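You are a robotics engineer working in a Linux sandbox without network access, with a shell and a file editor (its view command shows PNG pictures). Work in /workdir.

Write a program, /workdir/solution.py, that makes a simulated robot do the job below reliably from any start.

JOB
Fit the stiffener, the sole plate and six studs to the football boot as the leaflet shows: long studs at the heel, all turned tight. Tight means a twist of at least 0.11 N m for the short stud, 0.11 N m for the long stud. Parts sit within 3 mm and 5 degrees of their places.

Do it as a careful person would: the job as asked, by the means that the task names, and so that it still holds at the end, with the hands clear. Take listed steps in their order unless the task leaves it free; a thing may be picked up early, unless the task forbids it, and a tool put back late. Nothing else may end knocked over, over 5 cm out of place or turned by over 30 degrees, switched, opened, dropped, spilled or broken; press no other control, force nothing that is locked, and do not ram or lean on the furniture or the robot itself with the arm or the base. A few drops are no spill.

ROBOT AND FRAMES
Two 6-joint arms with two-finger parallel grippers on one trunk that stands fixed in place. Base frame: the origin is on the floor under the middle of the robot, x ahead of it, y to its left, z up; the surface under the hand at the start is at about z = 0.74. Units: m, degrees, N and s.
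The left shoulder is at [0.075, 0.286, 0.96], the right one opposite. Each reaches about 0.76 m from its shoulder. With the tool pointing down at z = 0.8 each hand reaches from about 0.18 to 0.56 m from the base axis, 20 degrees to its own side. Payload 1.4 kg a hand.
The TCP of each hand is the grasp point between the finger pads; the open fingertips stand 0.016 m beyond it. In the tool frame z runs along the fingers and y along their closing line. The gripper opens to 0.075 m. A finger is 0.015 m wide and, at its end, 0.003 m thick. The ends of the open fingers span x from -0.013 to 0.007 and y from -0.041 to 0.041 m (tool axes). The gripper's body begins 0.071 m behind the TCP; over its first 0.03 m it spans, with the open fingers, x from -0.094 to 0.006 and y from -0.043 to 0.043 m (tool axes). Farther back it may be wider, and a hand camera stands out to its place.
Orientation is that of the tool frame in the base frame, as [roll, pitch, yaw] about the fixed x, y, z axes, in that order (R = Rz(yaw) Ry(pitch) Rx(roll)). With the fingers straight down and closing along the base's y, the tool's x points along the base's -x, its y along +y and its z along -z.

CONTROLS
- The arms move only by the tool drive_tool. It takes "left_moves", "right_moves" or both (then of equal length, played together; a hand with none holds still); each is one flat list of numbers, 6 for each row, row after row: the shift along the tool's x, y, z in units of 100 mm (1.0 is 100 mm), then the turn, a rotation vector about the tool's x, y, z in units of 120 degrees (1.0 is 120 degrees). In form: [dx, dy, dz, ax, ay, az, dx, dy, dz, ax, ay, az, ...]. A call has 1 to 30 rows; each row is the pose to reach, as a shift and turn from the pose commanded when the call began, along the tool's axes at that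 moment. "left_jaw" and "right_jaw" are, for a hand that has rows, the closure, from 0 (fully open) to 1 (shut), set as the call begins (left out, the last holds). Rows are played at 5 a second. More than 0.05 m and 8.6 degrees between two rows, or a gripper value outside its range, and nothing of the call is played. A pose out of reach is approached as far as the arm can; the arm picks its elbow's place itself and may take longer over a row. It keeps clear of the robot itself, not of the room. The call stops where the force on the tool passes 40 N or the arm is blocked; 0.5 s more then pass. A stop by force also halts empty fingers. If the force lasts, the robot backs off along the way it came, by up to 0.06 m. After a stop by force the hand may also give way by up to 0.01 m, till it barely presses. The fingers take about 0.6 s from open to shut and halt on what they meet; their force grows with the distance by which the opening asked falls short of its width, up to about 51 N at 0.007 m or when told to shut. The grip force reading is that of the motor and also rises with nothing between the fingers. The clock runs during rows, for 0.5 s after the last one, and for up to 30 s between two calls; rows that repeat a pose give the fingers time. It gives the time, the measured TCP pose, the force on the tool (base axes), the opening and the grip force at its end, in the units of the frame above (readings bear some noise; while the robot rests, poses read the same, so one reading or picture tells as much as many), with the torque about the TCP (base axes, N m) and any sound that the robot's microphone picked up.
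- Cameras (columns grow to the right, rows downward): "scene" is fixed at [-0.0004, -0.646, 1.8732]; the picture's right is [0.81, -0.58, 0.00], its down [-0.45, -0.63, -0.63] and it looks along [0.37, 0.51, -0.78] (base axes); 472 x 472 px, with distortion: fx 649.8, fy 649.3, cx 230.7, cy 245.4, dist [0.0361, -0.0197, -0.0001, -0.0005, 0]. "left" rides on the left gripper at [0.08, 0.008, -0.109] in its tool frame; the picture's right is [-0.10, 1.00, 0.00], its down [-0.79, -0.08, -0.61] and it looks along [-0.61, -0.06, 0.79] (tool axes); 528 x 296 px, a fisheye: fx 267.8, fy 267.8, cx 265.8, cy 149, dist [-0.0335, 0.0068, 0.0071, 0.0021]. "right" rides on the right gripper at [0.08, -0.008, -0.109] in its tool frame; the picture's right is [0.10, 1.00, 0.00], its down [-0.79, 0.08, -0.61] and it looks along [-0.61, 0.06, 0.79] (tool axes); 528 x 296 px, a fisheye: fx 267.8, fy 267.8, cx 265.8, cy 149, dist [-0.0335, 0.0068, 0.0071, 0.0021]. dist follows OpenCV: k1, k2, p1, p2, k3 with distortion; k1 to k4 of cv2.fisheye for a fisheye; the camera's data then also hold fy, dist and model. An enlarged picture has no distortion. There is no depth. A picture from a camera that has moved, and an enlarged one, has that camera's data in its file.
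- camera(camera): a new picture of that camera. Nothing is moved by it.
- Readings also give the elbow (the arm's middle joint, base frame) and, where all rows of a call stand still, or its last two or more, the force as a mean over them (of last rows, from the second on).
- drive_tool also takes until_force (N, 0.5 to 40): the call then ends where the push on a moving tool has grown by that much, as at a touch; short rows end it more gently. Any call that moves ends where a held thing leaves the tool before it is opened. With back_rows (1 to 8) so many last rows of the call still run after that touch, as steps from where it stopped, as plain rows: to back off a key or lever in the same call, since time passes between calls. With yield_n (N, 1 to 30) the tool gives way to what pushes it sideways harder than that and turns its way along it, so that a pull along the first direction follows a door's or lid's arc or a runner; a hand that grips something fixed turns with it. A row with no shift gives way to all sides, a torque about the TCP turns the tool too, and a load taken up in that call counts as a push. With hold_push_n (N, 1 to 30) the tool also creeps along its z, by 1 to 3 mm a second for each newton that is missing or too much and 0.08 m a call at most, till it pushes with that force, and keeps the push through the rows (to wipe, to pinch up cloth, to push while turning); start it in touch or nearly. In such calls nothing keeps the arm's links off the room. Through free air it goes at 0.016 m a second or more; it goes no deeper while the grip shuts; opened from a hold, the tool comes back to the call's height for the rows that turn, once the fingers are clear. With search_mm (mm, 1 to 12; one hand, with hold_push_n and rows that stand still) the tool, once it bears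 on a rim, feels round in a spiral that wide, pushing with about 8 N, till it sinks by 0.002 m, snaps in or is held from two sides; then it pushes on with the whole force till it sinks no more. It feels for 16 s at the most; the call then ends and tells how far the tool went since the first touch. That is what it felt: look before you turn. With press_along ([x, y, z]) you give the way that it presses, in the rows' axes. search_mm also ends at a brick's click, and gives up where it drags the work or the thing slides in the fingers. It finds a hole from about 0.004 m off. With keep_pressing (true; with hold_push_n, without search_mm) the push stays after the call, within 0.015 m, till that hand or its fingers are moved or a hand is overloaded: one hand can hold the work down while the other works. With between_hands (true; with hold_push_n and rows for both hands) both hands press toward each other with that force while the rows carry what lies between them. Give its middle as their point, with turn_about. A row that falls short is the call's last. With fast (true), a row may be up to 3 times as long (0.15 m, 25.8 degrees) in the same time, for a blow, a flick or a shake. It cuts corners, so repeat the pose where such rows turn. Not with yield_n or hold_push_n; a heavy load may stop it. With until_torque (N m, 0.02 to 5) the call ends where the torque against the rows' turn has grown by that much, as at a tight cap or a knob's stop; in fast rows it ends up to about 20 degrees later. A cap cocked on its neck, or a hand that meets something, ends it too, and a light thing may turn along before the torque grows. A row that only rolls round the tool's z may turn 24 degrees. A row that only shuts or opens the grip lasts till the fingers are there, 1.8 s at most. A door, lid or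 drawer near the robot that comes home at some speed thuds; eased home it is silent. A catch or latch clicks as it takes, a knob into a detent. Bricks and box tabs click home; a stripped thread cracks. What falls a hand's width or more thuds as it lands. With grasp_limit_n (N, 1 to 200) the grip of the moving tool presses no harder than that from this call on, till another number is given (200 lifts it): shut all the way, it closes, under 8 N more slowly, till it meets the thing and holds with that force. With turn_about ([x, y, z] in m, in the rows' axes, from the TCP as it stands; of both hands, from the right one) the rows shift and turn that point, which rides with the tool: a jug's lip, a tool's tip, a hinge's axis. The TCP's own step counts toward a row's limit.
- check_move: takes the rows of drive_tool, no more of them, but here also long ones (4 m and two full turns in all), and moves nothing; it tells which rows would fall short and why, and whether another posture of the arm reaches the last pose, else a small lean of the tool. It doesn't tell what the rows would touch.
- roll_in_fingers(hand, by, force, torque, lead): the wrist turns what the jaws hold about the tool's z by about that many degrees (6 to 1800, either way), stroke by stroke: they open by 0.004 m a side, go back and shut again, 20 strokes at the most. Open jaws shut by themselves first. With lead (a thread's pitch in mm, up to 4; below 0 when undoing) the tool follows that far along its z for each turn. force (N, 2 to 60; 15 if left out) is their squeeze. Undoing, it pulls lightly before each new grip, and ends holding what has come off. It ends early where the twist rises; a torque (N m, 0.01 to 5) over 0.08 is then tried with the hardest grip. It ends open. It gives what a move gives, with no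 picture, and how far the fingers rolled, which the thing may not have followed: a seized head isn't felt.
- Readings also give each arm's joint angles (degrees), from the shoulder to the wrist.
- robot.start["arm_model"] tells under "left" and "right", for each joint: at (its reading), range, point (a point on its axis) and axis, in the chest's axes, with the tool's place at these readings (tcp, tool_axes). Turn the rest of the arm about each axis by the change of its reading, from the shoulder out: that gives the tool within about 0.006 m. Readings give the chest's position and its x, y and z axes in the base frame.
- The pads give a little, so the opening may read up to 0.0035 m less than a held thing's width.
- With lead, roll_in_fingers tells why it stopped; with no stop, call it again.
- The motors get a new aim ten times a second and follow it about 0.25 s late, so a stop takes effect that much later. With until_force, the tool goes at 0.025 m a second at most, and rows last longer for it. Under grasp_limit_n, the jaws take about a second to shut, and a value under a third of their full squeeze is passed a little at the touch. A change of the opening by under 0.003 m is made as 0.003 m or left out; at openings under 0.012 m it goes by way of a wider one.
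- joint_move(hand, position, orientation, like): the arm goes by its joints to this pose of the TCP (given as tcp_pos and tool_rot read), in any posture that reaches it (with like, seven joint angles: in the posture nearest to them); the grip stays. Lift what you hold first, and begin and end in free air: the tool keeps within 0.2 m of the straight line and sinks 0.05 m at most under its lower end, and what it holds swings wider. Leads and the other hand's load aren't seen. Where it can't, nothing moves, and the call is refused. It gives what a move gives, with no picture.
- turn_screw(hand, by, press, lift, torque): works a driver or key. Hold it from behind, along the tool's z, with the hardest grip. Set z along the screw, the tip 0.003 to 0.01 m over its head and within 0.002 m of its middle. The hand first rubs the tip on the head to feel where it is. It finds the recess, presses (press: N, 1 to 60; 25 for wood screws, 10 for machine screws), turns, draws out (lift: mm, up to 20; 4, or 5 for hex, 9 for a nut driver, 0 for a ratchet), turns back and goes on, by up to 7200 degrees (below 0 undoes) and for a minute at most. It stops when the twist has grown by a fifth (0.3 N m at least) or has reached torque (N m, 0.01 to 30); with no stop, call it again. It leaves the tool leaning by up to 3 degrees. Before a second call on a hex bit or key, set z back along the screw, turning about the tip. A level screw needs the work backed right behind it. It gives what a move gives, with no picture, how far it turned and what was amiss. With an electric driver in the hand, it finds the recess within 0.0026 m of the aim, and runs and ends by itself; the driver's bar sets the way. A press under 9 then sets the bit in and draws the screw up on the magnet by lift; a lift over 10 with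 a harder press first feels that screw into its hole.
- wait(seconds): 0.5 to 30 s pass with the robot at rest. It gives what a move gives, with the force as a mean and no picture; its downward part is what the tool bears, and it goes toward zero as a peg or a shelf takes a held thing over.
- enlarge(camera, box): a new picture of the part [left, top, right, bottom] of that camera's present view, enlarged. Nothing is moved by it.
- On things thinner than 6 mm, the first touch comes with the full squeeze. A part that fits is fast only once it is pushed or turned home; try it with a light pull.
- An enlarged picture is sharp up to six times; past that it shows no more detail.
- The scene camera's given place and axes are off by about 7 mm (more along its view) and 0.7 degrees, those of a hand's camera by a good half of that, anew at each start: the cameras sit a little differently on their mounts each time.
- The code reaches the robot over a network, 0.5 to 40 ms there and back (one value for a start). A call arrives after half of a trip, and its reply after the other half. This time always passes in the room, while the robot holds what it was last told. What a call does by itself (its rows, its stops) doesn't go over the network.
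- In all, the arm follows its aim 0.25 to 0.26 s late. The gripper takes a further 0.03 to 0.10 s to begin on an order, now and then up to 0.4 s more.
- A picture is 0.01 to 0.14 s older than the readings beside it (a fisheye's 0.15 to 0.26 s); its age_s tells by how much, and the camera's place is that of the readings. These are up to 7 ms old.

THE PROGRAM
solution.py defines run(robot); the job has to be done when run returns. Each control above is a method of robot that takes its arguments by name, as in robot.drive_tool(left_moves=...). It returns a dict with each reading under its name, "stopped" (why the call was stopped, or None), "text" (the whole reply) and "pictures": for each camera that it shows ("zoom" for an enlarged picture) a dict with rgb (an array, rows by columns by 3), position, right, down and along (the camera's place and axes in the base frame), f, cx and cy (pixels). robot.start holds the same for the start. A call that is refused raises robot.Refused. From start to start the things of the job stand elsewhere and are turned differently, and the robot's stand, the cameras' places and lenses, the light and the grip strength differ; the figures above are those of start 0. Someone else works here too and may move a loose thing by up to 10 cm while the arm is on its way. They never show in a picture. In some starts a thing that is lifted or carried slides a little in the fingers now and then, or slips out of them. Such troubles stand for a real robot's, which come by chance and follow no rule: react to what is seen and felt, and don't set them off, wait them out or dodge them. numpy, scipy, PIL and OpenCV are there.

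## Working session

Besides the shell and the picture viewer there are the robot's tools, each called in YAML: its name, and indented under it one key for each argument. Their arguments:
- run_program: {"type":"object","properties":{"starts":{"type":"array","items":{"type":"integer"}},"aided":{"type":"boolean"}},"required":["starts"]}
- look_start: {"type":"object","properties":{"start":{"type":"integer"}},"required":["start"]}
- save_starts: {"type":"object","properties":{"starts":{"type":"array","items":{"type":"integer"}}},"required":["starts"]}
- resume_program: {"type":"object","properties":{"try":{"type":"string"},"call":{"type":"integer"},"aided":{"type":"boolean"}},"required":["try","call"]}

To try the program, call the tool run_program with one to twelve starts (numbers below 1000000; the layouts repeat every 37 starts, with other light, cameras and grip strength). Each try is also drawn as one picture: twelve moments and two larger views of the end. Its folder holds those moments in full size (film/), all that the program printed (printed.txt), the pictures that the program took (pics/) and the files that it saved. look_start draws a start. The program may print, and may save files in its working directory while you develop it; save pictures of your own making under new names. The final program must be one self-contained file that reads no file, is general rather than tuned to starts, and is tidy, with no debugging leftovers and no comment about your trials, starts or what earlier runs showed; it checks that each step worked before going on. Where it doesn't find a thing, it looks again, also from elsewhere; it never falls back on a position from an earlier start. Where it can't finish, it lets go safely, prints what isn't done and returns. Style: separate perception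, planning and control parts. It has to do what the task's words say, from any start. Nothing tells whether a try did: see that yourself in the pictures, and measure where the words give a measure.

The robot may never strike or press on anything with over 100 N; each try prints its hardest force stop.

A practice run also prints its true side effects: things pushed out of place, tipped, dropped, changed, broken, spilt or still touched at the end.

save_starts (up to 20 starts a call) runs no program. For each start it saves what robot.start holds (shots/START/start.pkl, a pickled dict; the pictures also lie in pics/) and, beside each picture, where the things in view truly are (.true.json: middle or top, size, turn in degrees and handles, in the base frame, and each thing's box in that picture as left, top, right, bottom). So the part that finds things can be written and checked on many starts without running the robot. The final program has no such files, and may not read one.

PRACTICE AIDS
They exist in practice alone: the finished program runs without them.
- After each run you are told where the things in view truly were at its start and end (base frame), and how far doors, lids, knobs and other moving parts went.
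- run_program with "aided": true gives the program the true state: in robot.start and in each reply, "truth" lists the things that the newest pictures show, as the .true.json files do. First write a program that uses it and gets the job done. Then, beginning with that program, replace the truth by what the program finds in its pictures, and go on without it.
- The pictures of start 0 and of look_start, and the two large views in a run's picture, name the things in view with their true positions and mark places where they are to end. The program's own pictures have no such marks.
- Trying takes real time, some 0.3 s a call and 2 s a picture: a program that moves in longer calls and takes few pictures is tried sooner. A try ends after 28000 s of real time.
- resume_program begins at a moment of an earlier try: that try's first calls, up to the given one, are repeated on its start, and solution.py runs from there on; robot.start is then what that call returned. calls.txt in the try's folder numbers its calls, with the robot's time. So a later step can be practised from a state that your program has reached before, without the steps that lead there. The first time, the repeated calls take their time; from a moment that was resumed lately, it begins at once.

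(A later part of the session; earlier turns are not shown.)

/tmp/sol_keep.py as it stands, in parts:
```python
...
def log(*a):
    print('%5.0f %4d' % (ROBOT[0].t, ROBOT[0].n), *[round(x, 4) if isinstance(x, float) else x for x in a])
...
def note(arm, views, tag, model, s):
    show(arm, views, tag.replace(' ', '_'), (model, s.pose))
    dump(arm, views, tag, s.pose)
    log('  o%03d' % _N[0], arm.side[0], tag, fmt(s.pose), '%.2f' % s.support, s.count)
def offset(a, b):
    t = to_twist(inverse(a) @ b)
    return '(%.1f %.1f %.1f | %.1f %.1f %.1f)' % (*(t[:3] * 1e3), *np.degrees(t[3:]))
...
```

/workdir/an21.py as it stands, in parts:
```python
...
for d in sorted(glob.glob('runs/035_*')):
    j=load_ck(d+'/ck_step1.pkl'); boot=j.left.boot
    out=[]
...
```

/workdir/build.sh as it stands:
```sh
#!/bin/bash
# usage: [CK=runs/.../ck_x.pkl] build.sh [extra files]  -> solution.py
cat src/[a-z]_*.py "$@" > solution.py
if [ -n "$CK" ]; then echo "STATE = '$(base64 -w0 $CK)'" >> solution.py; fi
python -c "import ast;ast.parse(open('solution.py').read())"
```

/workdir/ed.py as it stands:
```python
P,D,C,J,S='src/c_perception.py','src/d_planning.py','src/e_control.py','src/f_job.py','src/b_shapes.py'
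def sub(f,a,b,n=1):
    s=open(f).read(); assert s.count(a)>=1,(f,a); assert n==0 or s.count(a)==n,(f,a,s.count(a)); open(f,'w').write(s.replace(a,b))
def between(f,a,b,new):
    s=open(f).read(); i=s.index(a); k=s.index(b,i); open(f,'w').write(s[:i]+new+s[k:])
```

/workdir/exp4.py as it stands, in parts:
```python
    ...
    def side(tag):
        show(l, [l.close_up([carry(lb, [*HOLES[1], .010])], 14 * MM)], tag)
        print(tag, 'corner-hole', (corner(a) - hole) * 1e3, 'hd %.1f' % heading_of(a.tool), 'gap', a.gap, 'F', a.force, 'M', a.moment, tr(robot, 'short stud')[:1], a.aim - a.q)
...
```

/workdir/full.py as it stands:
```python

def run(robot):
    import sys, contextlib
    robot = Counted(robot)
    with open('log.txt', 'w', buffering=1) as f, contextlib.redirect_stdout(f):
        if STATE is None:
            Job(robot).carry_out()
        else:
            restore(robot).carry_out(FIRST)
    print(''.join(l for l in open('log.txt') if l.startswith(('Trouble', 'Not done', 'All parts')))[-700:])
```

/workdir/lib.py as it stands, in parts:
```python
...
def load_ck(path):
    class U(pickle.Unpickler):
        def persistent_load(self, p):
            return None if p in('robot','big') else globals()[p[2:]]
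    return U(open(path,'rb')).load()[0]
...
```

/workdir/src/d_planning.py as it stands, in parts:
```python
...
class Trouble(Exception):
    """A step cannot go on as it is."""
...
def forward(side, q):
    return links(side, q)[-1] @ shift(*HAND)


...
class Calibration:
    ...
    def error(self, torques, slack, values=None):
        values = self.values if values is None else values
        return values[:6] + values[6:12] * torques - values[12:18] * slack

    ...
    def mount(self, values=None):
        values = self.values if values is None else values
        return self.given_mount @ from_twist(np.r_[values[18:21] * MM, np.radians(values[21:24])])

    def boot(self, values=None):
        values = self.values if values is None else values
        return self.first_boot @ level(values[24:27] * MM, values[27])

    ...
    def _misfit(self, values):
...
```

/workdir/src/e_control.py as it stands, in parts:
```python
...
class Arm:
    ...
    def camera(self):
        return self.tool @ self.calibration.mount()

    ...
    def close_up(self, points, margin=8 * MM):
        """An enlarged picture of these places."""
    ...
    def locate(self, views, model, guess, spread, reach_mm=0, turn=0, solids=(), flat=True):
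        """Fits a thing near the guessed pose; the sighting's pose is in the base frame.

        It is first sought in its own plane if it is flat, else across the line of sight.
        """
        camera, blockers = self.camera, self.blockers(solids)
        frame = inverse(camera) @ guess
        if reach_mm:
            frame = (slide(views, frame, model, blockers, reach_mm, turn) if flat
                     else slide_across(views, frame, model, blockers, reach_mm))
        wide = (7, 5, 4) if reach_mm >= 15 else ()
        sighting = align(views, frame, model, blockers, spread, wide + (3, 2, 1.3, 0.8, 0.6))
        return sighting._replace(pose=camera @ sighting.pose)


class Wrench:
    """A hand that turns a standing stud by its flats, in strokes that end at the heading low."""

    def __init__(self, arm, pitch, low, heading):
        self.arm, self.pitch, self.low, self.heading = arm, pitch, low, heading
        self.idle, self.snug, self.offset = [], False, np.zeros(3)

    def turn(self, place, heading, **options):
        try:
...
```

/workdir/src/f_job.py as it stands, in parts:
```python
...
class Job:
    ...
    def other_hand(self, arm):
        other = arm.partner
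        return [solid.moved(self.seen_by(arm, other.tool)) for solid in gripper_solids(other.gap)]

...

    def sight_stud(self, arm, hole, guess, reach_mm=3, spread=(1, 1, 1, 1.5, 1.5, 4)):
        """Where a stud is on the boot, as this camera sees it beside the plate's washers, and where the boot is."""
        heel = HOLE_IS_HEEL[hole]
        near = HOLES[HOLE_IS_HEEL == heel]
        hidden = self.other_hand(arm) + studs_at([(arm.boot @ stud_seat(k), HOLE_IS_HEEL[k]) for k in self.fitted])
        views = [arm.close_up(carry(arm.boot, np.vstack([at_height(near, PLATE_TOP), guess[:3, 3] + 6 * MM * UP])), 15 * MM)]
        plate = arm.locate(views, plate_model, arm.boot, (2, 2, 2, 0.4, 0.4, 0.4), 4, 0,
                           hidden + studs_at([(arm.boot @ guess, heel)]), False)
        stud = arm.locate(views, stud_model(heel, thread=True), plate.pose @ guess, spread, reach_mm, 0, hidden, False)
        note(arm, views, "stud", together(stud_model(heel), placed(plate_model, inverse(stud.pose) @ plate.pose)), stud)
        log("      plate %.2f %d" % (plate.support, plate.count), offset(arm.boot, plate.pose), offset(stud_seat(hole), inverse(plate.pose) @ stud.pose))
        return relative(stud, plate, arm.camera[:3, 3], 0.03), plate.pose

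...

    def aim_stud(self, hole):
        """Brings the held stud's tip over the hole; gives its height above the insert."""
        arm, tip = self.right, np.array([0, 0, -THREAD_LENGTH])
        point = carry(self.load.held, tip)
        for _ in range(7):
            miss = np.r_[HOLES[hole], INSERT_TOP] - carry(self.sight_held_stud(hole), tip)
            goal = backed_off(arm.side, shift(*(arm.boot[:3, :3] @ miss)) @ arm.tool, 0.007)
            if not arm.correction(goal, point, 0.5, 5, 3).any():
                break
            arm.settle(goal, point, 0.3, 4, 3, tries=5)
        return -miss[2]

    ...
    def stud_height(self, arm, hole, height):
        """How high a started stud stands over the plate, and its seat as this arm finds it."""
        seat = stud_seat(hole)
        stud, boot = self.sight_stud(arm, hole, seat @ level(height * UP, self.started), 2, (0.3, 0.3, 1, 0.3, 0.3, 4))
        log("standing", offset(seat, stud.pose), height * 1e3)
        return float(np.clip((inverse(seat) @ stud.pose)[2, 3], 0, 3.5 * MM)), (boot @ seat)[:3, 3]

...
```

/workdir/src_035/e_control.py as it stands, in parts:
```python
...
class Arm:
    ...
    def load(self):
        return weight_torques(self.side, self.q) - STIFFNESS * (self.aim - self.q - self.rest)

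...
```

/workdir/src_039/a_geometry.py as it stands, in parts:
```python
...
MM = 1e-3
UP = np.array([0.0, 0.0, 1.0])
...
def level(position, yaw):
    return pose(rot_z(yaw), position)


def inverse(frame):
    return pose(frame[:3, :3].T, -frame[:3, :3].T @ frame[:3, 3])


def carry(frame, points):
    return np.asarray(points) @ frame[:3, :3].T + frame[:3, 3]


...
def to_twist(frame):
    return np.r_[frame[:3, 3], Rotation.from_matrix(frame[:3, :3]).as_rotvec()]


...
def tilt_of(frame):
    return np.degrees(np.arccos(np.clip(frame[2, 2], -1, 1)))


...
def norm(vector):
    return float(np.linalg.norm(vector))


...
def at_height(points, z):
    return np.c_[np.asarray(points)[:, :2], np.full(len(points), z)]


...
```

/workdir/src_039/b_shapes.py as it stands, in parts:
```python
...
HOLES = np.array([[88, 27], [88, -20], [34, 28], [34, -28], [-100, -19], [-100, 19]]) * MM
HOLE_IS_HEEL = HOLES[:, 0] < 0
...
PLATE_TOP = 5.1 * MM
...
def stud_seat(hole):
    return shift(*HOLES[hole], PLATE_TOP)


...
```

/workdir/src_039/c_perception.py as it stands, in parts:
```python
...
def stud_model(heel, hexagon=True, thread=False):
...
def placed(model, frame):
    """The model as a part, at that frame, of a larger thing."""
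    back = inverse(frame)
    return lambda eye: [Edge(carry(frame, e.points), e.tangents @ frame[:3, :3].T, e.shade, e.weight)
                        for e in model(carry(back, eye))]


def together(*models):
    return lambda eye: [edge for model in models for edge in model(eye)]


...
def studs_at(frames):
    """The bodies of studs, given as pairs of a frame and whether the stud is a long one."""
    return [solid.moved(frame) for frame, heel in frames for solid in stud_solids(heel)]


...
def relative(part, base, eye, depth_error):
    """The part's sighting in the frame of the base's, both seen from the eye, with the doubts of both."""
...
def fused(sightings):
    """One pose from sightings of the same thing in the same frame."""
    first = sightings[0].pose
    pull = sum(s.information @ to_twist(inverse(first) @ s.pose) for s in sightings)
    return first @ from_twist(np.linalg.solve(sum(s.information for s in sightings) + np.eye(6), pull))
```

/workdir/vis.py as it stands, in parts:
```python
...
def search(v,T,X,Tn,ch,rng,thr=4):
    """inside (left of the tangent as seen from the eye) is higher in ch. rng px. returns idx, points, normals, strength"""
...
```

```bash
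cd /workdir && cat > an30.py <<'E'
from lib import *
import sys
def rep(c,side,v):
    m=c._misfit(v); seat=inverse(c.mount(v))
    R=np.array([to_twist(un@seat@inverse(forward(side,q+c.error(t,s,v)))@c.boot(v))[:3]*1e3 for q,t,s,un,w in c.records])
    return 'rms %.2f max %.1f'%(np.sqrt(np.mean(m[34:]**2)),np.abs(R).max())
for d in sorted(glob.glob('runs/043_*'))+sorted(glob.glob('runs/039_*')):
  j=load_ck(d+'/ck_step1.pkl')
  for arm in (j.left,j.right):
    c=arm.calibration; t=time.time()
    r=least_squares(c._misfit,c.values,loss='soft_l1',f_scale=2.0,x_scale=c.SPREAD,max_nfev=200)
    print(d[5:],arm.side[0],rep(c,arm.side,c.values),'->',rep(c,arm.side,r.x),r.nfev,r.x[:6].round(1),r.x[18:24].round(1),(c.boot(r.x)[:3,3]*1e3).round(0))
E
python an30.py
```

```text
043_start100 l rms 1.17 max 1.7 -> rms 1.17 max 1.7 2 [ 0.4  0.2 -0.1  5.3 -1.8  1.6] [-4.   6.   6.2 -0.6  0.2  0.3] [510.  -4. 866.]
043_start100 r rms 0.55 max 0.4 -> rms 0.55 max 0.4 2 [-0.2 -0.  -0.1 -0.7  0.9  0.2] [-2.4 -2.6  3.1  0.4  0.2  0.1] [532.   2. 863.]
043_start101 l rms 0.83 max 1.1 -> rms 0.83 max 1.1 3 [-0.2  0.4 -1.1 -3.5  1.4 -0.3] [-0.6  1.5  3.4 -0.1 -0.3 -0.2] [549.   0. 863.]
043_start101 r rms 1.09 max 1.1 -> rms 1.09 max 1.1 5 [-0.5  0.2 -0.2  1.4  1.4 -3. ] [-7.4 -3.8  6.2  0.  -0.1 -0.3] [525.   0. 864.]
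043_start102 l rms 1.09 max 1.1 -> rms 1.09 max 1.1 5 [ 0.2  0.3 -0.6  0.4 -1.9 -0.8] [-6.1 -1.8 -7.1  0.5  0.1  0.2] [529.  -6. 865.]
043_start102 r rms 1.10 max 1.8 -> rms 1.10 max 1.8 9 [-0.2  0.2 -0.  -1.5  0.9 -0.1] [ 0.9 -0.6  5.9 -0.1  0.  -0.4] [535.   1. 860.]
043_start103 l rms 0.65 max 0.8 -> rms 0.65 max 0.8 9 [ 0.2  0.6 -0.7  1.6 -2.5 -3.1] [-1.7 -0.1 -8.9 -0.2  0.   0.1] [525. -10. 863.]
043_start103 r rms 0.99 max 1.1 -> rms 0.99 max 1.1 5 [ 0.2  0.1 -0.2  3.4 -1.1  0.7] [-1.5 -4.8  3.5  0.1  0.1 -0.2] [519.  -1. 866.]
043_start104 l rms 0.90 max 0.8 -> rms 0.90 max 0.8 2 [-0.1  0.6 -0.8 -0.1 -0.3 -3. ] [ 0.3 -2.4 -4.3  0.4  0.1  0.1] [531.  -6. 864.]
043_start104 r rms 0.82 max 0.9 -> rms 0.82 max 0.9 2 [-0.   0.  -0.   0.8 -0.1  0.2] [ 1.5 -0.2 -7.3  0.   0.1 -0.1] [528.   1. 865.]
043_start105 l rms 0.85 max 0.8 -> rms 0.85 max 0.8 2 [-0.1 -0.2  0.4 -0.6  0.  -1.7] [-1.9  1.6 -4.4 -0.7 -0.1  0.1] [530.  -3. 863.]
043_start105 r rms 1.12 max 1.1 -> rms 1.12 max 1.1 8 [-0.  -0.   0.4  1.3 -0.3 -0.7] [-0.7  1.9  4.1  0.5 -0.  -0.5] [524.  -1. 862.]
043_start106 l rms 0.79 max 0.6 -> rms 0.79 max 0.6 3 [-0.3 -0.1 -0.   1.2  0.3 -2.1] [-2.7  0.3 -9.6  0.3  0.2  0.1] [523.  -4. 864.]
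043_start106 r rms 1.32 max 1.4 -> rms 1.32 max 1.4 8 [-0.4 -0.  -0.2 -0.3  0.8 -3.7] [ 0.6 -0.8  0.5  0.3 -0.3 -0.2] [531.  -3. 862.]
043_start107 l rms 0.83 max 0.6 -> rms 0.83 max 0.6 8 [-0.   0.4 -0.8 -2.8  0.4  0.6] [ 0.  -1.6  8.8  0.4  0.3  0.1] [545.  -0. 862.]
043_start107 r rms 0.90 max 1.1 -> rms 0.90 max 1.1 8 [-0.   0.8 -1.2  0.3  1.2  2.8] [-1.8 -0.2  5.6  0.7 -0.1 -0.2] [530.   8. 863.]
043_start108 l rms 1.04 max 1.2 -> rms 1.04 max 1.2 5 [ 0.3  0.1 -0.5  2.5 -0.5  1.7] [ 2.8  1.5  2.9 -0.1 -0.3 -0.2] [523.  -1. 865.]
043_start108 r rms 1.06 max 0.8 -> rms 1.06 max 0.8 5 [ 0.1  0.5 -0.7 -0.5 -0.1  0.5] [ 1.5  1.  -2.3 -0.  -0.1 -0.5] [534.   1. 862.]
043_start109 l rms 0.89 max 0.8 -> rms 0.89 max 0.8 2 [-0.7 -0.2  0.1  3.5  3.2 -0.6] [-1.9 -1.   0.8  0.2 -0.1  0.3] [515.   4. 866.]
043_start109 r rms 1.66 max 3.0 -> rms 1.66 max 3.0 8 [-0.3  0.2  0.3  6.7  1.3 -0.5] [ 2.6 -6.3 -2.3  0.1  0.6 -0. ] [501.   4. 868.]
043_start110 l rms 0.76 max 1.2 -> rms 0.76 max 1.2 8 [ 0.9 -0.1  0.2  0.8 -3.3  2.8] [-4.4 -3.7  0.5  0.2 -0.1  0.2] [526.  -3. 864.]
043_start110 r rms 0.82 max 1.3 -> rms 0.82 max 1.3 8 [-0.1 -0.4  0.3  2.2 -0.1 -0.3] [-0.8 -0.3  8.3  0.1  0.4  0. ] [521.  -1. 865.]
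043_start111 l rms 0.94 max 1.0 -> rms 0.94 max 1.0 4 [ 0.9  0.8 -1.2 -1.3 -3.   2.8] [ 1.7 -1.6  8.1  0.1  0.1  0. ] [539.  -3. 862.]
043_start111 r rms 0.79 max 0.7 -> rms 0.79 max 0.7 2 [ 0.4  0.2 -0.7 -0.3 -2.1 -0. ] [-4.5  0.1  1.2 -0.2 -0.1 -0.1] [535.  -4. 864.]
039_start17 l rms 1.09 max 0.9 -> rms 1.09 max 0.9 2 [ 0.1  0.6 -0.5  2.7  0.4  2.2] [-3.4  5.2 -4.  -0.2 -0.2  0.4] [520.   1. 865.]
039_start17 r rms 1.05 max 1.4 -> rms 1.05 max 1.4 10 [-0.2  0.8 -0.9  0.3 -0.1 -1.9] [ 0.4 -3.9 -5.2 -0.1  0.  -0.4] [532.  -1. 862.]
039_start18 l rms 0.81 max 0.6 -> rms 0.81 max 0.6 3 [ 0.3 -0.2 -0.3 -2.5 -0.2  2.1] [-0.2  1.1 -5.7  0.   0.   0.1] [543.   2. 864.]
039_start18 r rms 0.97 max 1.0 -> rms 0.97 max 1.0 3 [-0.8 -0.2  0.3  3.   2.5 -4.8] [ 5.3 -1.5 -3.8  0.3 -0.1 -0.8] [515.   0. 865.]
039_start19 l rms 0.83 max 1.5 -> rms 0.83 max 1.5 9 [ 0.1  0.3 -0.5 -1.9 -1.3 -2. ] [ 6.6 -3.8 -2.2  0.1  0.4  0.2] [538.  -7. 863.]
039_start19 r rms 1.09 max 1.8 -> rms 1.09 max 1.8 3 [-0.1  0.1 -0.6  0.5 -1.6 -5. ] [ 2.1 -0.3  0.6  0.4  0.  -0.5] [533.  -8. 865.]
039_start22 l rms 0.88 max 0.9 -> rms 0.88 max 0.9 8 [-0.8 -0.4  0.2  4.1  1.8 -5. ] [-3.1  1.5  4.5  0.3  0.1 -0. ] [510.  -5. 866.]
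039_start22 r rms 0.96 max 0.9 -> rms 0.96 max 0.9 2 [-0.1  0.6 -0.7 -3.1  0.9  1.9] [-0.5  0.9  1.6  0.3  0.2  0.1] [542.   5. 859.]
039_start24 l rms 0.93 max 1.0 -> rms 0.93 max 1.0 7 [ 0.1 -0.4  0.4  2.   0.9  2.9] [-0.6 -2.3  3.2 -0.  -0.2  0.2] [522.   5. 865.]
039_start24 r rms 1.11 max 1.0 -> rms 1.11 max 1.0 7 [-0.3  0.6 -0.6 -0.8  1.9  1.4] [ 1.2  0.6  0.9  0.2  0.4 -0.3] [533.   7. 861.]
039_start26 l rms 1.31 max 1.7 -> rms 1.31 max 1.7 2 [ 0.4  0.1 -0.2  5.5 -2.1  1.4] [-3.7  4.9 11.6  0.2  0.2  0.2] [509.  -4. 866.]
039_start26 r rms 0.83 max 0.6 -> rms 0.83 max 0.6 8 [-0.2  0.5 -0.5 -0.5  1.   0.2] [-2.4  1.2 -7.1  0.3 -0.  -0.2] [534.   3. 862.]
039_start27 l rms 0.89 max 1.2 -> rms 0.89 max 1.2 2 [-0.2  0.5 -1.1 -3.5  1.3 -0.4] [-1.8  0.8  6.1 -0.2  0.1  0.2] [549.   0. 863.]
039_start27 r rms 0.95 max 0.5 -> rms 0.95 max 0.5 9 [-0.5  0.1  0.2  1.3  1.4 -3. ] [-1.5 -3.6 -3.9 -0.1 -0.1 -0.4] [524.  -0. 863.]
039_start28 l rms 0.80 max 1.3 -> rms 0.80 max 1.3 10 [ 0.3  0.5 -0.7  0.4 -1.8 -0.8] [ 3.4  0.3  5.1 -0.   0.   0. ] [530.  -5. 864.]
039_start28 r rms 0.98 max 1.4 -> rms 0.98 max 1.4 5 [-0.1  0.6 -0.9 -1.3  0.6  0.1] [ 3.  -4.9 -1.3  0.4  0.  -0.4] [538.   3. 863.]
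039_start29 l rms 1.08 max 0.9 -> rms 1.08 max 0.9 6 [ 0.3  0.5 -0.5  1.6 -2.9 -3.1] [-0.9  0.1  4.3  0.4  0.4  0.3] [523. -11. 864.]
039_start29 r rms 1.11 max 1.7 -> rms 1.11 max 1.7 2 [ 0.2  0.1  0.2  3.2 -1.   0.9] [-0.8 -1.3 -0.7 -0.   0.1 -0.1] [517.  -1. 864.]
039_start32 l rms 0.92 max 1.1 -> rms 0.92 max 1.1 3 [-0.2 -0.3  0.6  1.2  0.1 -1.8] [ 1.5  2.8  5.9 -0.2  0.2 -0.3] [522.  -3. 864.]
039_start32 r rms 0.97 max 1.3 -> rms 0.97 max 1.3 2 [-0.4  0.4 -0.9  0.   0.5 -3.3] [-2.  -3.9  1.9  0.3 -0.  -0.3] [535.  -2. 864.]
039_start33 l rms 0.85 max 0.7 -> rms 0.85 max 0.7 4 [ 0.   0.3 -0.9 -2.6  0.3  0.8] [ 2.5  2.1  2.1  0.2  0.2 -0. ] [545.   0. 864.]
039_start33 r rms 0.75 max 0.9 -> rms 0.75 max 0.9 2 [ 0.   0.3 -0.3 -0.2  1.   2.7] [ 0.1  4.1 -1.4 -0.3  0.  -0.1] [529.   7. 863.]
039_start6 l rms 0.85 max 1.0 -> rms 0.85 max 1.0 9 [-0.1 -0.1  0.2  3.7  1.1  0.9] [ 1.   3.6 -3.  -0.3 -0.3  0.1] [515.   1. 866.]
039_start6 r rms 0.88 max 1.1 -> rms 0.88 max 1.1 10 [-0.1  0.3 -0.4 -0.5  0.1 -1.1] [ 2.3  0.6  3.6  0.2  0.1 -0.3] [534.  -1. 863.]
```

```bash
cd /workdir && cat > an31.py <<'E'
import re,glob,sys,numpy as np,collections
S=collections.defaultdict(list)
for d in sorted(glob.glob('runs/%s_*'%sys.argv[1])):
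    hole=None;L=open(d+'/log.txt').read().split('\n')
    for i,l in enumerate(L):
        m=re.match(r'CHECKPOINT (held|started)(\d)',l)
        if m: hole=int(m[2]); ph=m[1]
        m=re.search(r'o\d+ ([rl]) stud \[.* ([\d.]+) (\d+)$',l)
        if m and hole is not None:
            p=re.search(r'plate ([\d.]+) (\d+) \(([-\d. ]+)\|',L[i+1])
            S[(ph,'heel' if hole>3 else 'toe',m[1])].append([float(m[2]),float(p[1]),float(p[2]),*map(float,p[3].split())])
for k in sorted(S):
    a=np.array(S[k]); print(k,len(a)); 
    for n,c in zip(['stud','plate','count','dx','dy','dz'],a.T): print('    ',n,np.percentile(c,[0,2,10,50,90,98,100]).round(2))
E
python an31.py 043
```

```text
('held', 'heel', 'l') 85
     stud [0.17 0.18 0.58 0.81 0.9  0.95 0.98]
     plate [0.6  0.64 0.81 0.92 0.97 0.98 0.99]
     count [ 44.    51.36  56.    98.   123.6  131.32 135.  ]
     dx [-2.4  -2.3  -1.9  -1.3  -0.6  -0.17  0.1 ]
     dy [-1.7  -1.63 -1.5   0.2   1.5   2.3   2.3 ]
     dz [-3.1  -2.83 -2.4  -1.2   1.16  1.96  2.4 ]
('held', 'heel', 'r') 89
     stud [0.32 0.44 0.72 0.87 0.95 0.96 1.  ]
     plate [0.16 0.2  0.74 0.98 1.   1.   1.  ]
     count [12.   14.76 29.6  51.   76.2  78.   79.  ]
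     dx [-1.6  -1.5  -1.04  0.1   1.1   2.75  2.9 ]
     dy [-1.6  -1.32 -1.1  -0.1   5.22  6.02  8.1 ]
     dz [-0.2  -0.12  0.    0.5   2.3   3.    3.1 ]
('held', 'toe', 'l') 147
     stud [0.81 0.87 0.94 1.   1.   1.   1.  ]
     plate [0.87 0.87 0.93 0.97 0.99 1.   1.  ]
     count [ 90.  93.  96. 113. 137. 141. 141.]
     dx [-1.3 -1.1 -0.9 -0.2  0.7  1.5  1.9]
     dy [-1.4  -1.4  -0.7   0.3   1.5   1.71  2.6 ]
     dz [-1.6 -1.5 -0.8  0.3  1.3  2.4  2.5]
('held', 'toe', 'r') 153
     stud [0.37 0.47 0.61 0.81 0.89 0.93 1.  ]
     plate [0.84 0.87 0.9  0.96 0.99 0.99 0.99]
     count [ 79.    84.12  91.   184.   204.   207.   209.  ]
     dx [-2.   -1.89 -1.38 -0.2   0.5   0.8   1.2 ]
     dy [-1.9  -1.69 -0.7   0.    1.    1.7   2.  ]
     dz [-1.3 -1.1 -0.9 -0.2  0.2  0.5  2.3]
```

```bash
cd /workdir && python - <<'E'
from ed import *
between(J, '    def sight_stud(self', '    def aim_stud(', '''    def sight_stud(self, arm, hole, guess, spread=(1, 1, 1, 1.5, 1.5, 4), in_hand=False):
        """Where a stud is on the boot, as this camera sees it beside the plate's washers, and where the boot is."""
        heel = HOLE_IS_HEEL[hole]
        places = np.vstack([at_height(HOLES[HOLE_IS_HEEL == heel], PLATE_TOP), guess[:3, 3] + 6 * MM * UP])
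        views = [arm.close_up(carry(arm.boot, places), 17 * MM)]
        hidden = self.other_hand(arm) + studs_at([(arm.boot @ stud_seat(k), HOLE_IS_HEEL[k]) for k in self.fitted])
        plate = arm.seek(views, plate_model, arm.boot, (2, 2, 2, 0.4, 0.4, 0.4), 4,
                         hidden + studs_at([(arm.boot @ guess, heel)]))
        expected = (arm.boot if in_hand else plate.pose) @ guess
        stud = arm.seek(views, stud_model(heel, thread=True), expected, spread, 3, hidden)
        note(arm, views, "stud", together(stud_model(heel), placed(plate_model, inverse(stud.pose) @ plate.pose)), stud)
        log("      plate %.2f %d" % (plate.support, plate.count), offset(arm.boot, plate.pose), offset(stud_seat(hole), inverse(plate.pose) @ stud.pose))
        return relative(stud, plate, arm.camera[:3, 3], 0.03), plate.pose

    def sight_held_stud(self, hole):
        """Where the stud in the right hand is on the boot, as both cameras see it."""
        arm, held = self.right, self.load.held
        own, boot = self.sight_stud(arm, hole, inverse(arm.boot) @ arm.tool @ held, in_hand=True)
        where = fused([own, self.sight_stud(self.left, hole, own.pose)[0]])
        slid = inverse(arm.tool @ held) @ boot @ where
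        log("held", offset(stud_seat(hole), where), "slid", offset(np.eye(4), slid))
        if norm(slid[:3, 3]) > 5 * MM or tilt_of(slid) > 8:
            self.load = self.load._replace(held=held @ slid)
            raise Trouble("a stud has slid in the fingers")
        return where

''')
sub(J, '''self.sight_stud(arm, hole, seat @ level(height * UP, self.started), 2, (0.3, 0.3, 1, 0.3, 0.3, 4))''',
       '''self.sight_stud(arm, hole, seat @ level(height * UP, self.started), (0.3, 0.3, 1, 0.3, 0.3, 4))''')
sub(C, '''        return sighting._replace(pose=camera @ sighting.pose)
''', '''        return sighting._replace(pose=camera @ sighting.pose)

    def seek(self, views, model, guess, spread, reach_mm, solids):
        """Locates a thing across the line of sight, and three times as widely if that fits poorly."""
        sightings = []
        for width in (1, 3):
            sightings.append(self.locate(views, model, guess, np.multiply(spread, width), reach_mm * width, 0, solids, False))
            if sightings[-1].support > 0.5:
                break
        return max(sightings, key=lambda sighting: sighting.support)
''')
E
grep -n "stud_height\|standing" runs/031_*/printed.txt | head -30 | cut -c1-140
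```

```text
runs/031_start0/printed.txt:132:  304  261 standing (0.0 -0.1 2.9 | 0.0 -0.1 98.7) 3.0
runs/031_start0/printed.txt:137:  315  267 standing (-0.3 -0.2 3.0 | 0.1 -0.0 78.5) 2.7172
runs/031_start0/printed.txt:154:  378  282 standing (-0.5 -0.3 2.2 | 0.1 0.0 80.1) 2.0977
runs/031_start0/printed.txt:171:  441  297 standing (-0.5 -0.7 1.0 | 0.1 0.0 78.5) 1.2464
runs/031_start0/printed.txt:188:  514  312 standing (-0.7 -0.6 0.1 | 0.1 -0.1 79.5) 0.0473
runs/031_start0/printed.txt:207:  584  333 standing (-0.3 -0.4 -0.4 | 0.1 0.0 83.3) 0.0
runs/031_start0/printed.txt:233:  638  369 standing (-0.2 -0.1 2.9 | 0.0 -0.0 102.1) 3.0
runs/031_start0/printed.txt:238:  653  377 standing (-0.4 -0.4 2.9 | 0.1 0.0 84.4) 2.7656
runs/031_start0/printed.txt:255:  716  392 standing (-0.5 -0.4 1.9 | 0.1 -0.0 85.5) 1.9757
runs/031_start0/printed.txt:272:  783  407 standing (-0.4 -0.2 0.9 | 0.1 -0.0 82.4) 0.9321
runs/031_start0/printed.txt:289:  859  422 standing (-0.5 -0.4 0.2 | 0.1 -0.1 85.9) 0.0
runs/031_start0/printed.txt:307:  929  442 standing (-0.2 -0.2 -0.2 | 0.0 0.0 82.6) 0.0
runs/031_start0/printed.txt:348:  984  488 standing (-0.8 -0.3 2.9 | 0.1 -0.1 100.0) 3.0
runs/031_start0/printed.txt:353:  997  495 standing (-0.8 -0.8 3.1 | 0.1 0.0 80.6) 2.8021
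runs/031_start0/printed.txt:370: 1060  510 standing (-0.7 -0.8 2.1 | 0.1 0.0 81.8) 2.1784
runs/031_start0/printed.txt:387: 1123  525 standing (-0.7 -0.8 1.2 | 0.1 0.0 81.8) 1.2072
runs/031_start0/printed.txt:404: 1196  540 standing (-0.7 -0.8 0.4 | 0.1 -0.0 81.7) 0.2435
runs/031_start0/printed.txt:426: 1274  566 standing (-0.7 -0.8 -0.0 | -0.0 -0.0 131.3) 0.0
runs/031_start0/printed.txt:452: 1327  601 standing (-0.8 -0.1 3.3 | 0.0 -0.1 105.5) 3.0
runs/031_start0/printed.txt:457: 1339  606 standing (-0.5 -0.5 3.2 | 0.1 0.0 86.1) 3.1747
runs/031_start0/printed.txt:474: 1401  621 standing (-0.6 -0.4 2.1 | 0.1 0.0 86.5) 2.2584
runs/031_start0/printed.txt:491: 1464  636 standing (-0.6 -0.5 1.2 | 0.1 -0.0 86.4) 1.1777
runs/031_start0/printed.txt:508: 1538  651 standing (-0.6 -0.5 0.5 | 0.1 -0.1 86.4) 0.3116
runs/031_start0/printed.txt:528: 1614  675 standing (-0.6 -0.4 0.1 | -0.0 0.0 139.1) 0.0
runs/031_start0/printed.txt:559: 1686  716 standing (-0.4 0.7 3.3 | 0.0 0.0 115.0) 3.0
runs/031_start0/printed.txt:564: 1702  725 standing (-0.2 0.3 3.7 | 0.0 0.0 37.3) 3.1973
runs/031_start0/printed.txt:581: 1764  740 standing (-0.4 0.3 2.5 | -0.0 0.0 33.4) 2.5667
runs/031_start0/printed.txt:598: 1826  755 standing (-0.5 -0.8 -0.8 | 0.0 0.1 32.7) 1.6145
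runs/031_start0/printed.txt:615: 1896  770 standing (-0.4 0.0 0.7 | 0.0 0.1 33.6) 0.0
runs/031_start0/printed.txt:636: 1971  795 standing (-0.5 0.2 0.2 | -0.0 0.0 84.8) 0.0
```

```bash
cd /workdir && ./build.sh dbg.py full.py
```

```text
(no output)
```

run_program:
  starts: [146,137,129,133,140,130,117,135]

```text
start 146: the program ran to its end; ended at 2387 s after 984 calls; force stops 0; side effects: none; picture: runs/044_start146/film.png
truly, at the start (base frame, m): stiffener middle [0.665, 0.306, 0.746], turned -78.0 degrees; sole plate middle [0.448, 0.287, 0.746], turned -71.0 degrees; short stud middle [0.491, -0.259, 0.763], turned -57.0 degrees; short stud middle [0.546, -0.342, 0.763], turned -57.0 degrees; short stud middle [0.533, -0.231, 0.763], turned -57.0 degrees; short stud middle [0.56, -0.273, 0.763], turned -57.0 degrees; long stud middle [0.519, -0.301, 0.765], turned -57.0 degrees; long stud middle [0.588, -0.315, 0.765], turned -57.0 degrees; stud block middle [0.54, -0.287, 0.749], turned -57.0 degrees
truly, at the end (base frame, m): stiffener middle [0.53, 0.032, 0.869], turned -90.0 degrees; sole plate middle [0.53, -0.001, 0.871], turned -90.0 degrees; short stud middle [0.557, -0.088, 0.875], turned 150.0 degrees; short stud middle [0.51, -0.088, 0.875], turned 140.0 degrees; short stud middle [0.558, -0.034, 0.875], turned 83.0 degrees; short stud middle [0.502, -0.034, 0.875], turned 128.0 degrees; long stud middle [0.549, 0.1, 0.877], turned 146.0 degrees; long stud middle [0.511, 0.1, 0.877], turned 153.0 degrees; stud block middle [0.539, -0.286, 0.749], turned -56.0 degrees
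All parts are fitted and tight.

start 137: the program ran to its end; ended at 2369 s after 963 calls; force stops 0; side effects: none; picture: runs/044_start137/film.png
truly, at the start (base frame, m): stiffener middle [0.555, 0.275, 0.746], turned -109.0 degrees; sole plate middle [0.425, 0.299, 0.746], turned -105.0 degrees; short stud middle [0.422, -0.23, 0.763], turned -123.0 degrees; short stud middle [0.367, -0.314, 0.763], turned -123.0 degrees; short stud middle [0.464, -0.258, 0.763], turned -123.0 degrees; short stud middle [0.436, -0.3, 0.763], turned -123.0 degrees; long stud middle [0.394, -0.272, 0.765], turned -123.0 degrees; long stud middle [0.409, -0.341, 0.765], turned -123.0 degrees; stud block middle [0.415, -0.286, 0.749], turned -123.0 degrees
truly, at the end (base frame, m): stiffener middle [0.53, 0.032, 0.869], turned 90.0 degrees; sole plate middle [0.53, -0.001, 0.871], turned -90.0 degrees; short stud middle [0.558, -0.034, 0.875], turned 25.0 degrees; short stud middle [0.557, -0.088, 0.875], turned 87.0 degrees; short stud middle [0.502, -0.034, 0.875], turned 18.0 degrees; short stud middle [0.51, -0.088, 0.875], turned 15.0 degrees; long stud middle [0.549, 0.1, 0.877], turned 83.0 degrees; long stud middle [0.511, 0.1, 0.877], turned 92.0 degrees; stud block middle [0.415, -0.286, 0.749], turned -124.0 degrees
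Trouble: the right arm was stopped (out of reach).
All parts are fitted and tight.

start 129: the program ran to its end; ended at 2309 s after 912 calls; force stops 0; side effects: none; picture: runs/044_start129/film.png
truly, at the start (base frame, m): stiffener middle [0.6, 0.3, 0.746], turned -96.0 degrees; sole plate middle [0.462, 0.28, 0.746], turned -115.0 degrees; short stud middle [0.43, -0.282, 0.763], turned -56.0 degrees; short stud middle [0.485, -0.365, 0.763], turned -56.0 degrees; short stud middle [0.471, -0.254, 0.763], turned -56.0 degrees; short stud middle [0.499, -0.296, 0.763], turned -56.0 degrees; long stud middle [0.457, -0.323, 0.765], turned -56.0 degrees; long stud middle [0.527, -0.337, 0.765], turned -56.0 degrees; stud block middle [0.478, -0.309, 0.749], turned -56.0 degrees
truly, at the end (base frame, m): stiffener middle [0.53, 0.032, 0.869], turned 90.0 degrees; sole plate middle [0.53, -0.001, 0.871], turned -90.0 degrees; short stud middle [0.557, -0.088, 0.875], turned 146.0 degrees; short stud middle [0.51, -0.088, 0.875], turned 141.0 degrees; short stud middle [0.558, -0.034, 0.875], turned 136.0 degrees; short stud middle [0.502, -0.034, 0.875], turned 141.0 degrees; long stud middle [0.549, 0.1, 0.877], turned 147.0 degrees; long stud middle [0.511, 0.1, 0.877], turned 152.0 degrees; stud block middle [0.478, -0.31, 0.749], turned -56.0 degrees
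All parts are fitted and tight.

start 133: the program ran to its end; ended at 918 s after 475 calls; force stops 0; side effects: none; picture: runs/044_start133/film.png
truly, at the start (base frame, m): stiffener middle [0.648, 0.287, 0.746], turned -105.0 degrees; sole plate middle [0.492, 0.318, 0.746], turned -80.0 degrees; short stud middle [0.409, -0.267, 0.763], turned -60.0 degrees; short stud middle [0.459, -0.354, 0.763], turned -60.0 degrees; short stud middle [0.452, -0.242, 0.763], turned -60.0 degrees; short stud middle [0.477, -0.285, 0.763], turned -60.0 degrees; long stud middle [0.434, -0.31, 0.765], turned -60.0 degrees; long stud middle [0.503, -0.328, 0.765], turned -60.0 degrees; stud block middle [0.456, -0.298, 0.749], turned -60.0 degrees
truly, at the end (base frame, m): stiffener middle [0.53, 0.032, 0.869], turned 90.0 degrees; sole plate middle [0.53, -0.001, 0.871], turned -90.0 degrees; short stud middle [0.557, -0.088, 0.875], turned 149.0 degrees; short stud middle [0.459, -0.354, 0.763], turned -60.0 degrees; short stud middle [0.558, -0.034, 0.875], turned 81.0 degrees; short stud middle [0.477, -0.285, 0.763], turned -60.0 degrees; long stud middle [0.434, -0.31, 0.765], turned -60.0 degrees; long stud middle [0.502, -0.328, 0.765], turned -60.0 degrees; stud block middle [0.456, -0.298, 0.749], turned -60.0 degrees
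Trouble: the left arm was stopped (out of reach).
Trouble: the right arm was stopped (out of reach).
Trouble: the right arm was stopped (out of reach).
Trouble: the right arm was stopped (out of reach).
Trouble: the right arm was stopped (out of reach).
Trouble: the right arm was stopped (out of reach).
Not done: the short stud no. 3, the short stud no. 4, the long stud no. 5, the long stud no. 6.

start 140: the program ran to its end; ended at 2177 s after 855 calls; force stops 0; side effects: none; picture: runs/044_start140/film.png
truly, at the start (base frame, m): stiffener middle [0.642, 0.294, 0.746], turned -124.0 degrees; sole plate middle [0.483, 0.286, 0.746], turned -82.0 degrees; short stud middle [0.347, -0.125, 0.763], turned -53.0 degrees; short stud middle [0.408, -0.205, 0.763], turned -53.0 degrees; short stud middle [0.387, -0.095, 0.763], turned -53.0 degrees; short stud middle [0.417, -0.135, 0.763], turned -53.0 degrees; long stud middle [0.377, -0.165, 0.765], turned -53.0 degrees; long stud middle [0.448, -0.175, 0.765], turned -53.0 degrees; stud block middle [0.397, -0.15, 0.749], turned -53.0 degrees
truly, at the end (base frame, m): stiffener middle [0.53, 0.032, 0.869], turned 90.0 degrees; sole plate middle [0.531, -0.001, 0.871], turned -90.0 degrees; short stud middle [0.557, -0.088, 0.875], turned 32.0 degrees; short stud middle [0.558, -0.034, 0.875], turned 86.0 degrees; short stud middle [0.51, -0.088, 0.875], turned 81.0 degrees; short stud middle [0.502, -0.034, 0.875], turned 81.0 degrees; long stud middle [0.549, 0.1, 0.877], turned 86.0 degrees; long stud middle [0.511, 0.1, 0.877], turned 89.0 degrees; stud block middle [0.397, -0.15, 0.749], turned -53.0 degrees
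Trouble: the left camera doesn't see the sole plate where it should be.
All parts are fitted and tight.

start 130: the program ran to its end; ended at 2254 s after 912 calls; force stops 0; side effects: none; picture: runs/044_start130/film.png
truly, at the start (base frame, m): stiffener middle [0.597, 0.203, 0.746], turned -78.0 degrees; sole plate middle [0.426, 0.332, 0.746], turned -109.0 degrees; short stud middle [0.371, -0.141, 0.763], turned -76.0 degrees; short stud middle [0.396, -0.237, 0.763], turned -76.0 degrees; short stud middle [0.42, -0.128, 0.763], turned -76.0 degrees; short stud middle [0.432, -0.177, 0.763], turned -76.0 degrees; long stud middle [0.384, -0.189, 0.765], turned -76.0 degrees; long stud middle [0.444, -0.225, 0.765], turned -76.0 degrees; stud block middle [0.408, -0.183, 0.749], turned -76.0 degrees
truly, at the end (base frame, m): stiffener middle [0.53, 0.032, 0.869], turned -90.0 degrees; sole plate middle [0.53, -0.001, 0.871], turned -90.0 degrees; short stud middle [0.558, -0.034, 0.875], turned 25.0 degrees; short stud middle [0.557, -0.088, 0.875], turned 87.0 degrees; short stud middle [0.502, -0.034, 0.875], turned 88.0 degrees; short stud middle [0.51, -0.088, 0.875], turned 79.0 degrees; long stud middle [0.549, 0.1, 0.877], turned 88.0 degrees; long stud middle [0.511, 0.1, 0.877], turned 85.0 degrees; stud block middle [0.407, -0.183, 0.749], turned -76.0 degrees
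All parts are fitted and tight.

start 117: the program ran to its end; ended at 2301 s after 879 calls; force stops 0; side effects: none; picture: runs/044_start117/film.png
truly, at the start (base frame, m): stiffener middle [0.574, 0.193, 0.746], turned -98.0 degrees; sole plate middle [0.439, 0.285, 0.746], turned -77.0 degrees; short stud middle [0.394, -0.172, 0.763], turned -120.0 degrees; short stud middle [0.344, -0.259, 0.763], turned -120.0 degrees; short stud middle [0.438, -0.197, 0.763], turned -120.0 degrees; short stud middle [0.413, -0.241, 0.763], turned -120.0 degrees; long stud middle [0.369, -0.215, 0.765], turned -120.0 degrees; long stud middle [0.387, -0.284, 0.765], turned -120.0 degrees; stud block middle [0.391, -0.228, 0.749], turned -120.0 degrees
truly, at the end (base frame, m): stiffener middle [0.53, 0.031, 0.869], turned -90.0 degrees; sole plate middle [0.531, -0.001, 0.871], turned -90.0 degrees; short stud middle [0.51, -0.088, 0.875], turned 20.0 degrees; short stud middle [0.557, -0.088, 0.875], turned -30.0 degrees; short stud middle [0.502, -0.034, 0.875], turned 21.0 degrees; short stud middle [0.558, -0.034, 0.875], turned 24.0 degrees; long stud middle [0.549, 0.1, 0.877], turned 86.0 degrees; long stud middle [0.511, 0.1, 0.877], turned 24.0 degrees; stud block middle [0.391, -0.228, 0.749], turned -120.0 degrees
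All parts are fitted and tight.

start 135: the program ran to its end; ended at 2216 s after 888 calls; force stops 0; side effects: none; picture: runs/044_start135/film.png
truly, at the start (base frame, m): stiffener middle [0.699, 0.304, 0.746], turned -117.0 degrees; sole plate middle [0.458, 0.272, 0.746], turned -103.0 degrees; short stud middle [0.439, -0.26, 0.763], turned -58.0 degrees; short stud middle [0.492, -0.345, 0.763], turned -58.0 degrees; short stud middle [0.481, -0.234, 0.763], turned -58.0 degrees; short stud middle [0.508, -0.276, 0.763], turned -58.0 degrees; long stud middle [0.465, -0.303, 0.765], turned -58.0 degrees; long stud middle [0.534, -0.318, 0.765], turned -58.0 degrees; stud block middle [0.487, -0.289, 0.749], turned -58.0 degrees
truly, at the end (base frame, m): stiffener middle [0.53, 0.032, 0.869], turned 90.0 degrees; sole plate middle [0.53, -0.001, 0.871], turned -90.0 degrees; short stud middle [0.557, -0.088, 0.875], turned 149.0 degrees; short stud middle [0.51, -0.088, 0.875], turned 141.0 degrees; short stud middle [0.558, -0.034, 0.875], turned 138.0 degrees; short stud middle [0.502, -0.034, 0.875], turned 142.0 degrees; long stud middle [0.549, 0.1, 0.877], turned 145.0 degrees; long stud middle [0.511, 0.1, 0.877], turned 151.0 degrees; stud block middle [0.486, -0.29, 0.749], turned -58.0 degrees
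All parts are fitted and tight.
```

```bash
cd /workdir; grep -n "CHECKPOINT\|Trouble" runs/044_start133/log.txt | cut -c1-120; n=$(grep -n -m1 "Trouble: the left" runs/044_start133/log.txt | cut -d: -f1); sed -n "$((n-8)),\$p" runs/044_start133/log.txt | grep -v "^$" | cut -c1-190 | head -90
```

```text
27:CHECKPOINT step1 77
64:CHECKPOINT step2 140
90:CHECKPOINT step3 197
101:CHECKPOINT held0 218
114:CHECKPOINT started0 239
192:CHECKPOINT step4 312
201:CHECKPOINT held2 328
219:CHECKPOINT started2 352
298:CHECKPOINT step5 425
299:Trouble: the left arm was stopped (out of reach).
310:Trouble: the right arm was stopped (out of reach).
321:Trouble: the right arm was stopped (out of reach).
332:Trouble: the right arm was stopped (out of reach).
343:Trouble: the right arm was stopped (out of reach).
354:Trouble: the right arm was stopped (out of reach).
  890  419     step 0.20 c [-0.56  1.06  0.65] hd -1.7 lag [ 0.17  1.16 -0.17  0.14 -1.31  1.84] gap 0.013 52.0 M [-0.16, 0.06, 0.31] F [-3.0, -2.8, 0.6] []
  891  420     step 0.19 c [-0.42  1.18  0.63] hd -4.6 lag [ 0.16  1.48 -0.92  1.01 -1.31  1.96] gap 0.013 52.1 M [-0.02, 0.09, 0.3] F [-6.4, -6.2, 0.6] []
  892  421     step 0.25 c [-0.37  0.95  0.48] hd -7.7 lag [ 0.26  1.3  -0.44  0.48 -1.56  1.87] gap 0.013 51.5 M [-0.04, 0.08, 0.36] F [-7.1, -6.4, -0.2] []
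  894  422     step 0.30 c [-0.31  0.78  0.46] hd -10.2 lag [ 0.33  1.63 -1.1   1.17 -1.82  2.37] gap 0.013 52.0 M [-0.08, 0.08, 0.41] F [-7.4, -5.7, -0.5] []
  896  425   o131 r stud [570.69 -27.67 866.84] yaw -11.1 tilt 0.4 0.80 48
  896  425       plate 1.00 105 (0.6 -1.5 0.3 | -0.3 -0.1 0.0) (-0.8 0.2 -0.0 | -0.1 0.0 78.5)
  896  425 standing (-0.8 0.2 -0.0 | -0.1 0.0 78.5) 0.0
CHECKPOINT step5 425
Trouble: the left arm was stopped (out of reach).
  File "solution.py", line 1218, in move_joints
    self.play(aims + aims[-1:] * hold, gap, **options)
    ~~~~~~~~~^^^^^^^^^^^^^^^^^^^^^^^^^^^^^^^^^^^^^^^^^
  File "solution.py", line 2026, in _logged
    _play(self, aims, gap, **options)
    ~~~~~^^^^^^^^^^^^^^^^^^^^^^^^^^^^
  File "solution.py", line 1167, in play
    raise Stopped("the %s arm was stopped (%s)" % (self.side, cause))
  898  426 snapshot o132 0.0751 0.0301
Trouble: the right arm was stopped (out of reach).
  File "solution.py", line 1218, in move_joints
    self.play(aims + aims[-1:] * hold, gap, **options)
    ~~~~~~~~~^^^^^^^^^^^^^^^^^^^^^^^^^^^^^^^^^^^^^^^^^
  File "solution.py", line 2026, in _logged
    _play(self, aims, gap, **options)
    ~~~~~^^^^^^^^^^^^^^^^^^^^^^^^^^^^
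  File "solution.py", line 1167, in play
    raise Stopped("the %s arm was stopped (%s)" % (self.side, cause))
  900  431 snapshot o133 0.0751 0.0481
Trouble: the right arm was stopped (out of reach).
  File "solution.py", line 1218, in move_joints
    self.play(aims + aims[-1:] * hold, gap, **options)
    ~~~~~~~~~^^^^^^^^^^^^^^^^^^^^^^^^^^^^^^^^^^^^^^^^^
  File "solution.py", line 2026, in _logged
    _play(self, aims, gap, **options)
    ~~~~~^^^^^^^^^^^^^^^^^^^^^^^^^^^^
  File "solution.py", line 1167, in play
    raise Stopped("the %s arm was stopped (%s)" % (self.side, cause))
  902  436 snapshot o134 0.0751 0.0661
Trouble: the right arm was stopped (out of reach).
  File "solution.py", line 1218, in move_joints
    self.play(aims + aims[-1:] * hold, gap, **options)
    ~~~~~~~~~^^^^^^^^^^^^^^^^^^^^^^^^^^^^^^^^^^^^^^^^^
  File "solution.py", line 2026, in _logged
    _play(self, aims, gap, **options)
    ~~~~~^^^^^^^^^^^^^^^^^^^^^^^^^^^^
  File "solution.py", line 1167, in play
    raise Stopped("the %s arm was stopped (%s)" % (self.side, cause))
  904  441 snapshot o135 0.0751 0.0751
Trouble: the right arm was stopped (out of reach).
  File "solution.py", line 1218, in move_joints
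    self.play(aims + aims[-1:] * hold, gap, **options)
    ~~~~~~~~~^^^^^^^^^^^^^^^^^^^^^^^^^^^^^^^^^^^^^^^^^
  File "solution.py", line 2026, in _logged
    _play(self, aims, gap, **options)
    ~~~~~^^^^^^^^^^^^^^^^^^^^^^^^^^^^
  File "solution.py", line 1167, in play
    raise Stopped("the %s arm was stopped (%s)" % (self.side, cause))
  906  446 snapshot o136 0.0751 0.0751
Trouble: the right arm was stopped (out of reach).
  File "solution.py", line 1218, in move_joints
    self.play(aims + aims[-1:] * hold, gap, **options)
    ~~~~~~~~~^^^^^^^^^^^^^^^^^^^^^^^^^^^^^^^^^^^^^^^^^
  File "solution.py", line 2026, in _logged
    _play(self, aims, gap, **options)
    ~~~~~^^^^^^^^^^^^^^^^^^^^^^^^^^^^
  File "solution.py", line 1167, in play
    raise Stopped("the %s arm was stopped (%s)" % (self.side, cause))
  908  451 snapshot o137 0.0751 0.0751
Not done: the short stud no. 3, the short stud no. 4, the long stud no. 5, the long stud no. 6.
```

```bash
cd /workdir && n=$(grep -n -m1 "Trouble: the right" runs/044_start137/log.txt | cut -d: -f1); sed -n "$((n-6)),$((n+16))p" runs/044_start137/log.txt | grep -v "^$" | cut -c1-190; for d in runs/044_*; do echo $d $(grep -c joint_move $d/calls.txt); done
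```

```text
  952  468     step 0.20 c [1.16 1.33 0.11] hd -6.7 lag [ 0.34  1.32 -0.74  1.12 -1.54  1.74] gap 0.0132 53.0 M [-0.01, 0.0, 0.31] F [-6.8, -6.3, -2.2] []
  954  469     step 0.27 c [1.38 1.3  0.32] hd -9.2 lag [ 0.43  1.42 -0.83  1.3  -1.88  2.22] gap 0.0132 53.2 M [0.06, 0.04, 0.38] F [-7.2, -7.4, -1.4] []
  957  472   o149 r stud [557.44 -31.01 869.49] yaw -9.0 tilt 0.4 0.81 52
  957  472       plate 0.98 100 (0.5 -1.5 0.0 | -0.4 -0.1 0.1) (-0.7 0.2 0.1 | 0.0 0.1 80.9)
  957  472 standing (-0.7 0.2 0.1 | 0.0 0.1 80.9) 0.0
CHECKPOINT step5 472
Trouble: the right arm was stopped (out of reach).
  File "solution.py", line 1218, in move_joints
    self.play(aims + aims[-1:] * hold, gap, **options)
    ~~~~~~~~~^^^^^^^^^^^^^^^^^^^^^^^^^^^^^^^^^^^^^^^^^
  File "solution.py", line 2026, in _logged
    _play(self, aims, gap, **options)
    ~~~~~^^^^^^^^^^^^^^^^^^^^^^^^^^^^
  File "solution.py", line 1167, in play
    raise Stopped("the %s arm was stopped (%s)" % (self.side, cause))
  962  477 snapshot o150 0.075 0.0343
  980  489   o151 r spot stud block [ 415.96 -285.34  738.42] yaw 56.8 tilt 0.4 0.98 131
  980  490 stock {0: True, 2: False, 3: True, 4: False}
  983  493   o153 r stud block [ 416.64 -284.5   738.86] yaw 56.5 tilt 0.5 0.91 403
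  983  494   o154 r hex [ 436.78 -298.18  756.79] yaw 89.0 tilt 0.5 0.00 0
  983  494 transfer 2 40 29.0158 40 hex 32.5
  987  497   o156 r stud block [ 417.38 -284.12  738.78] yaw 56.5 tilt 0.4 0.97 406
runs/044_start117 13
runs/044_start129 12
runs/044_start130 10
runs/044_start133 10
runs/044_start135 12
runs/044_start137 14
runs/044_start140 12
runs/044_start146 10
```

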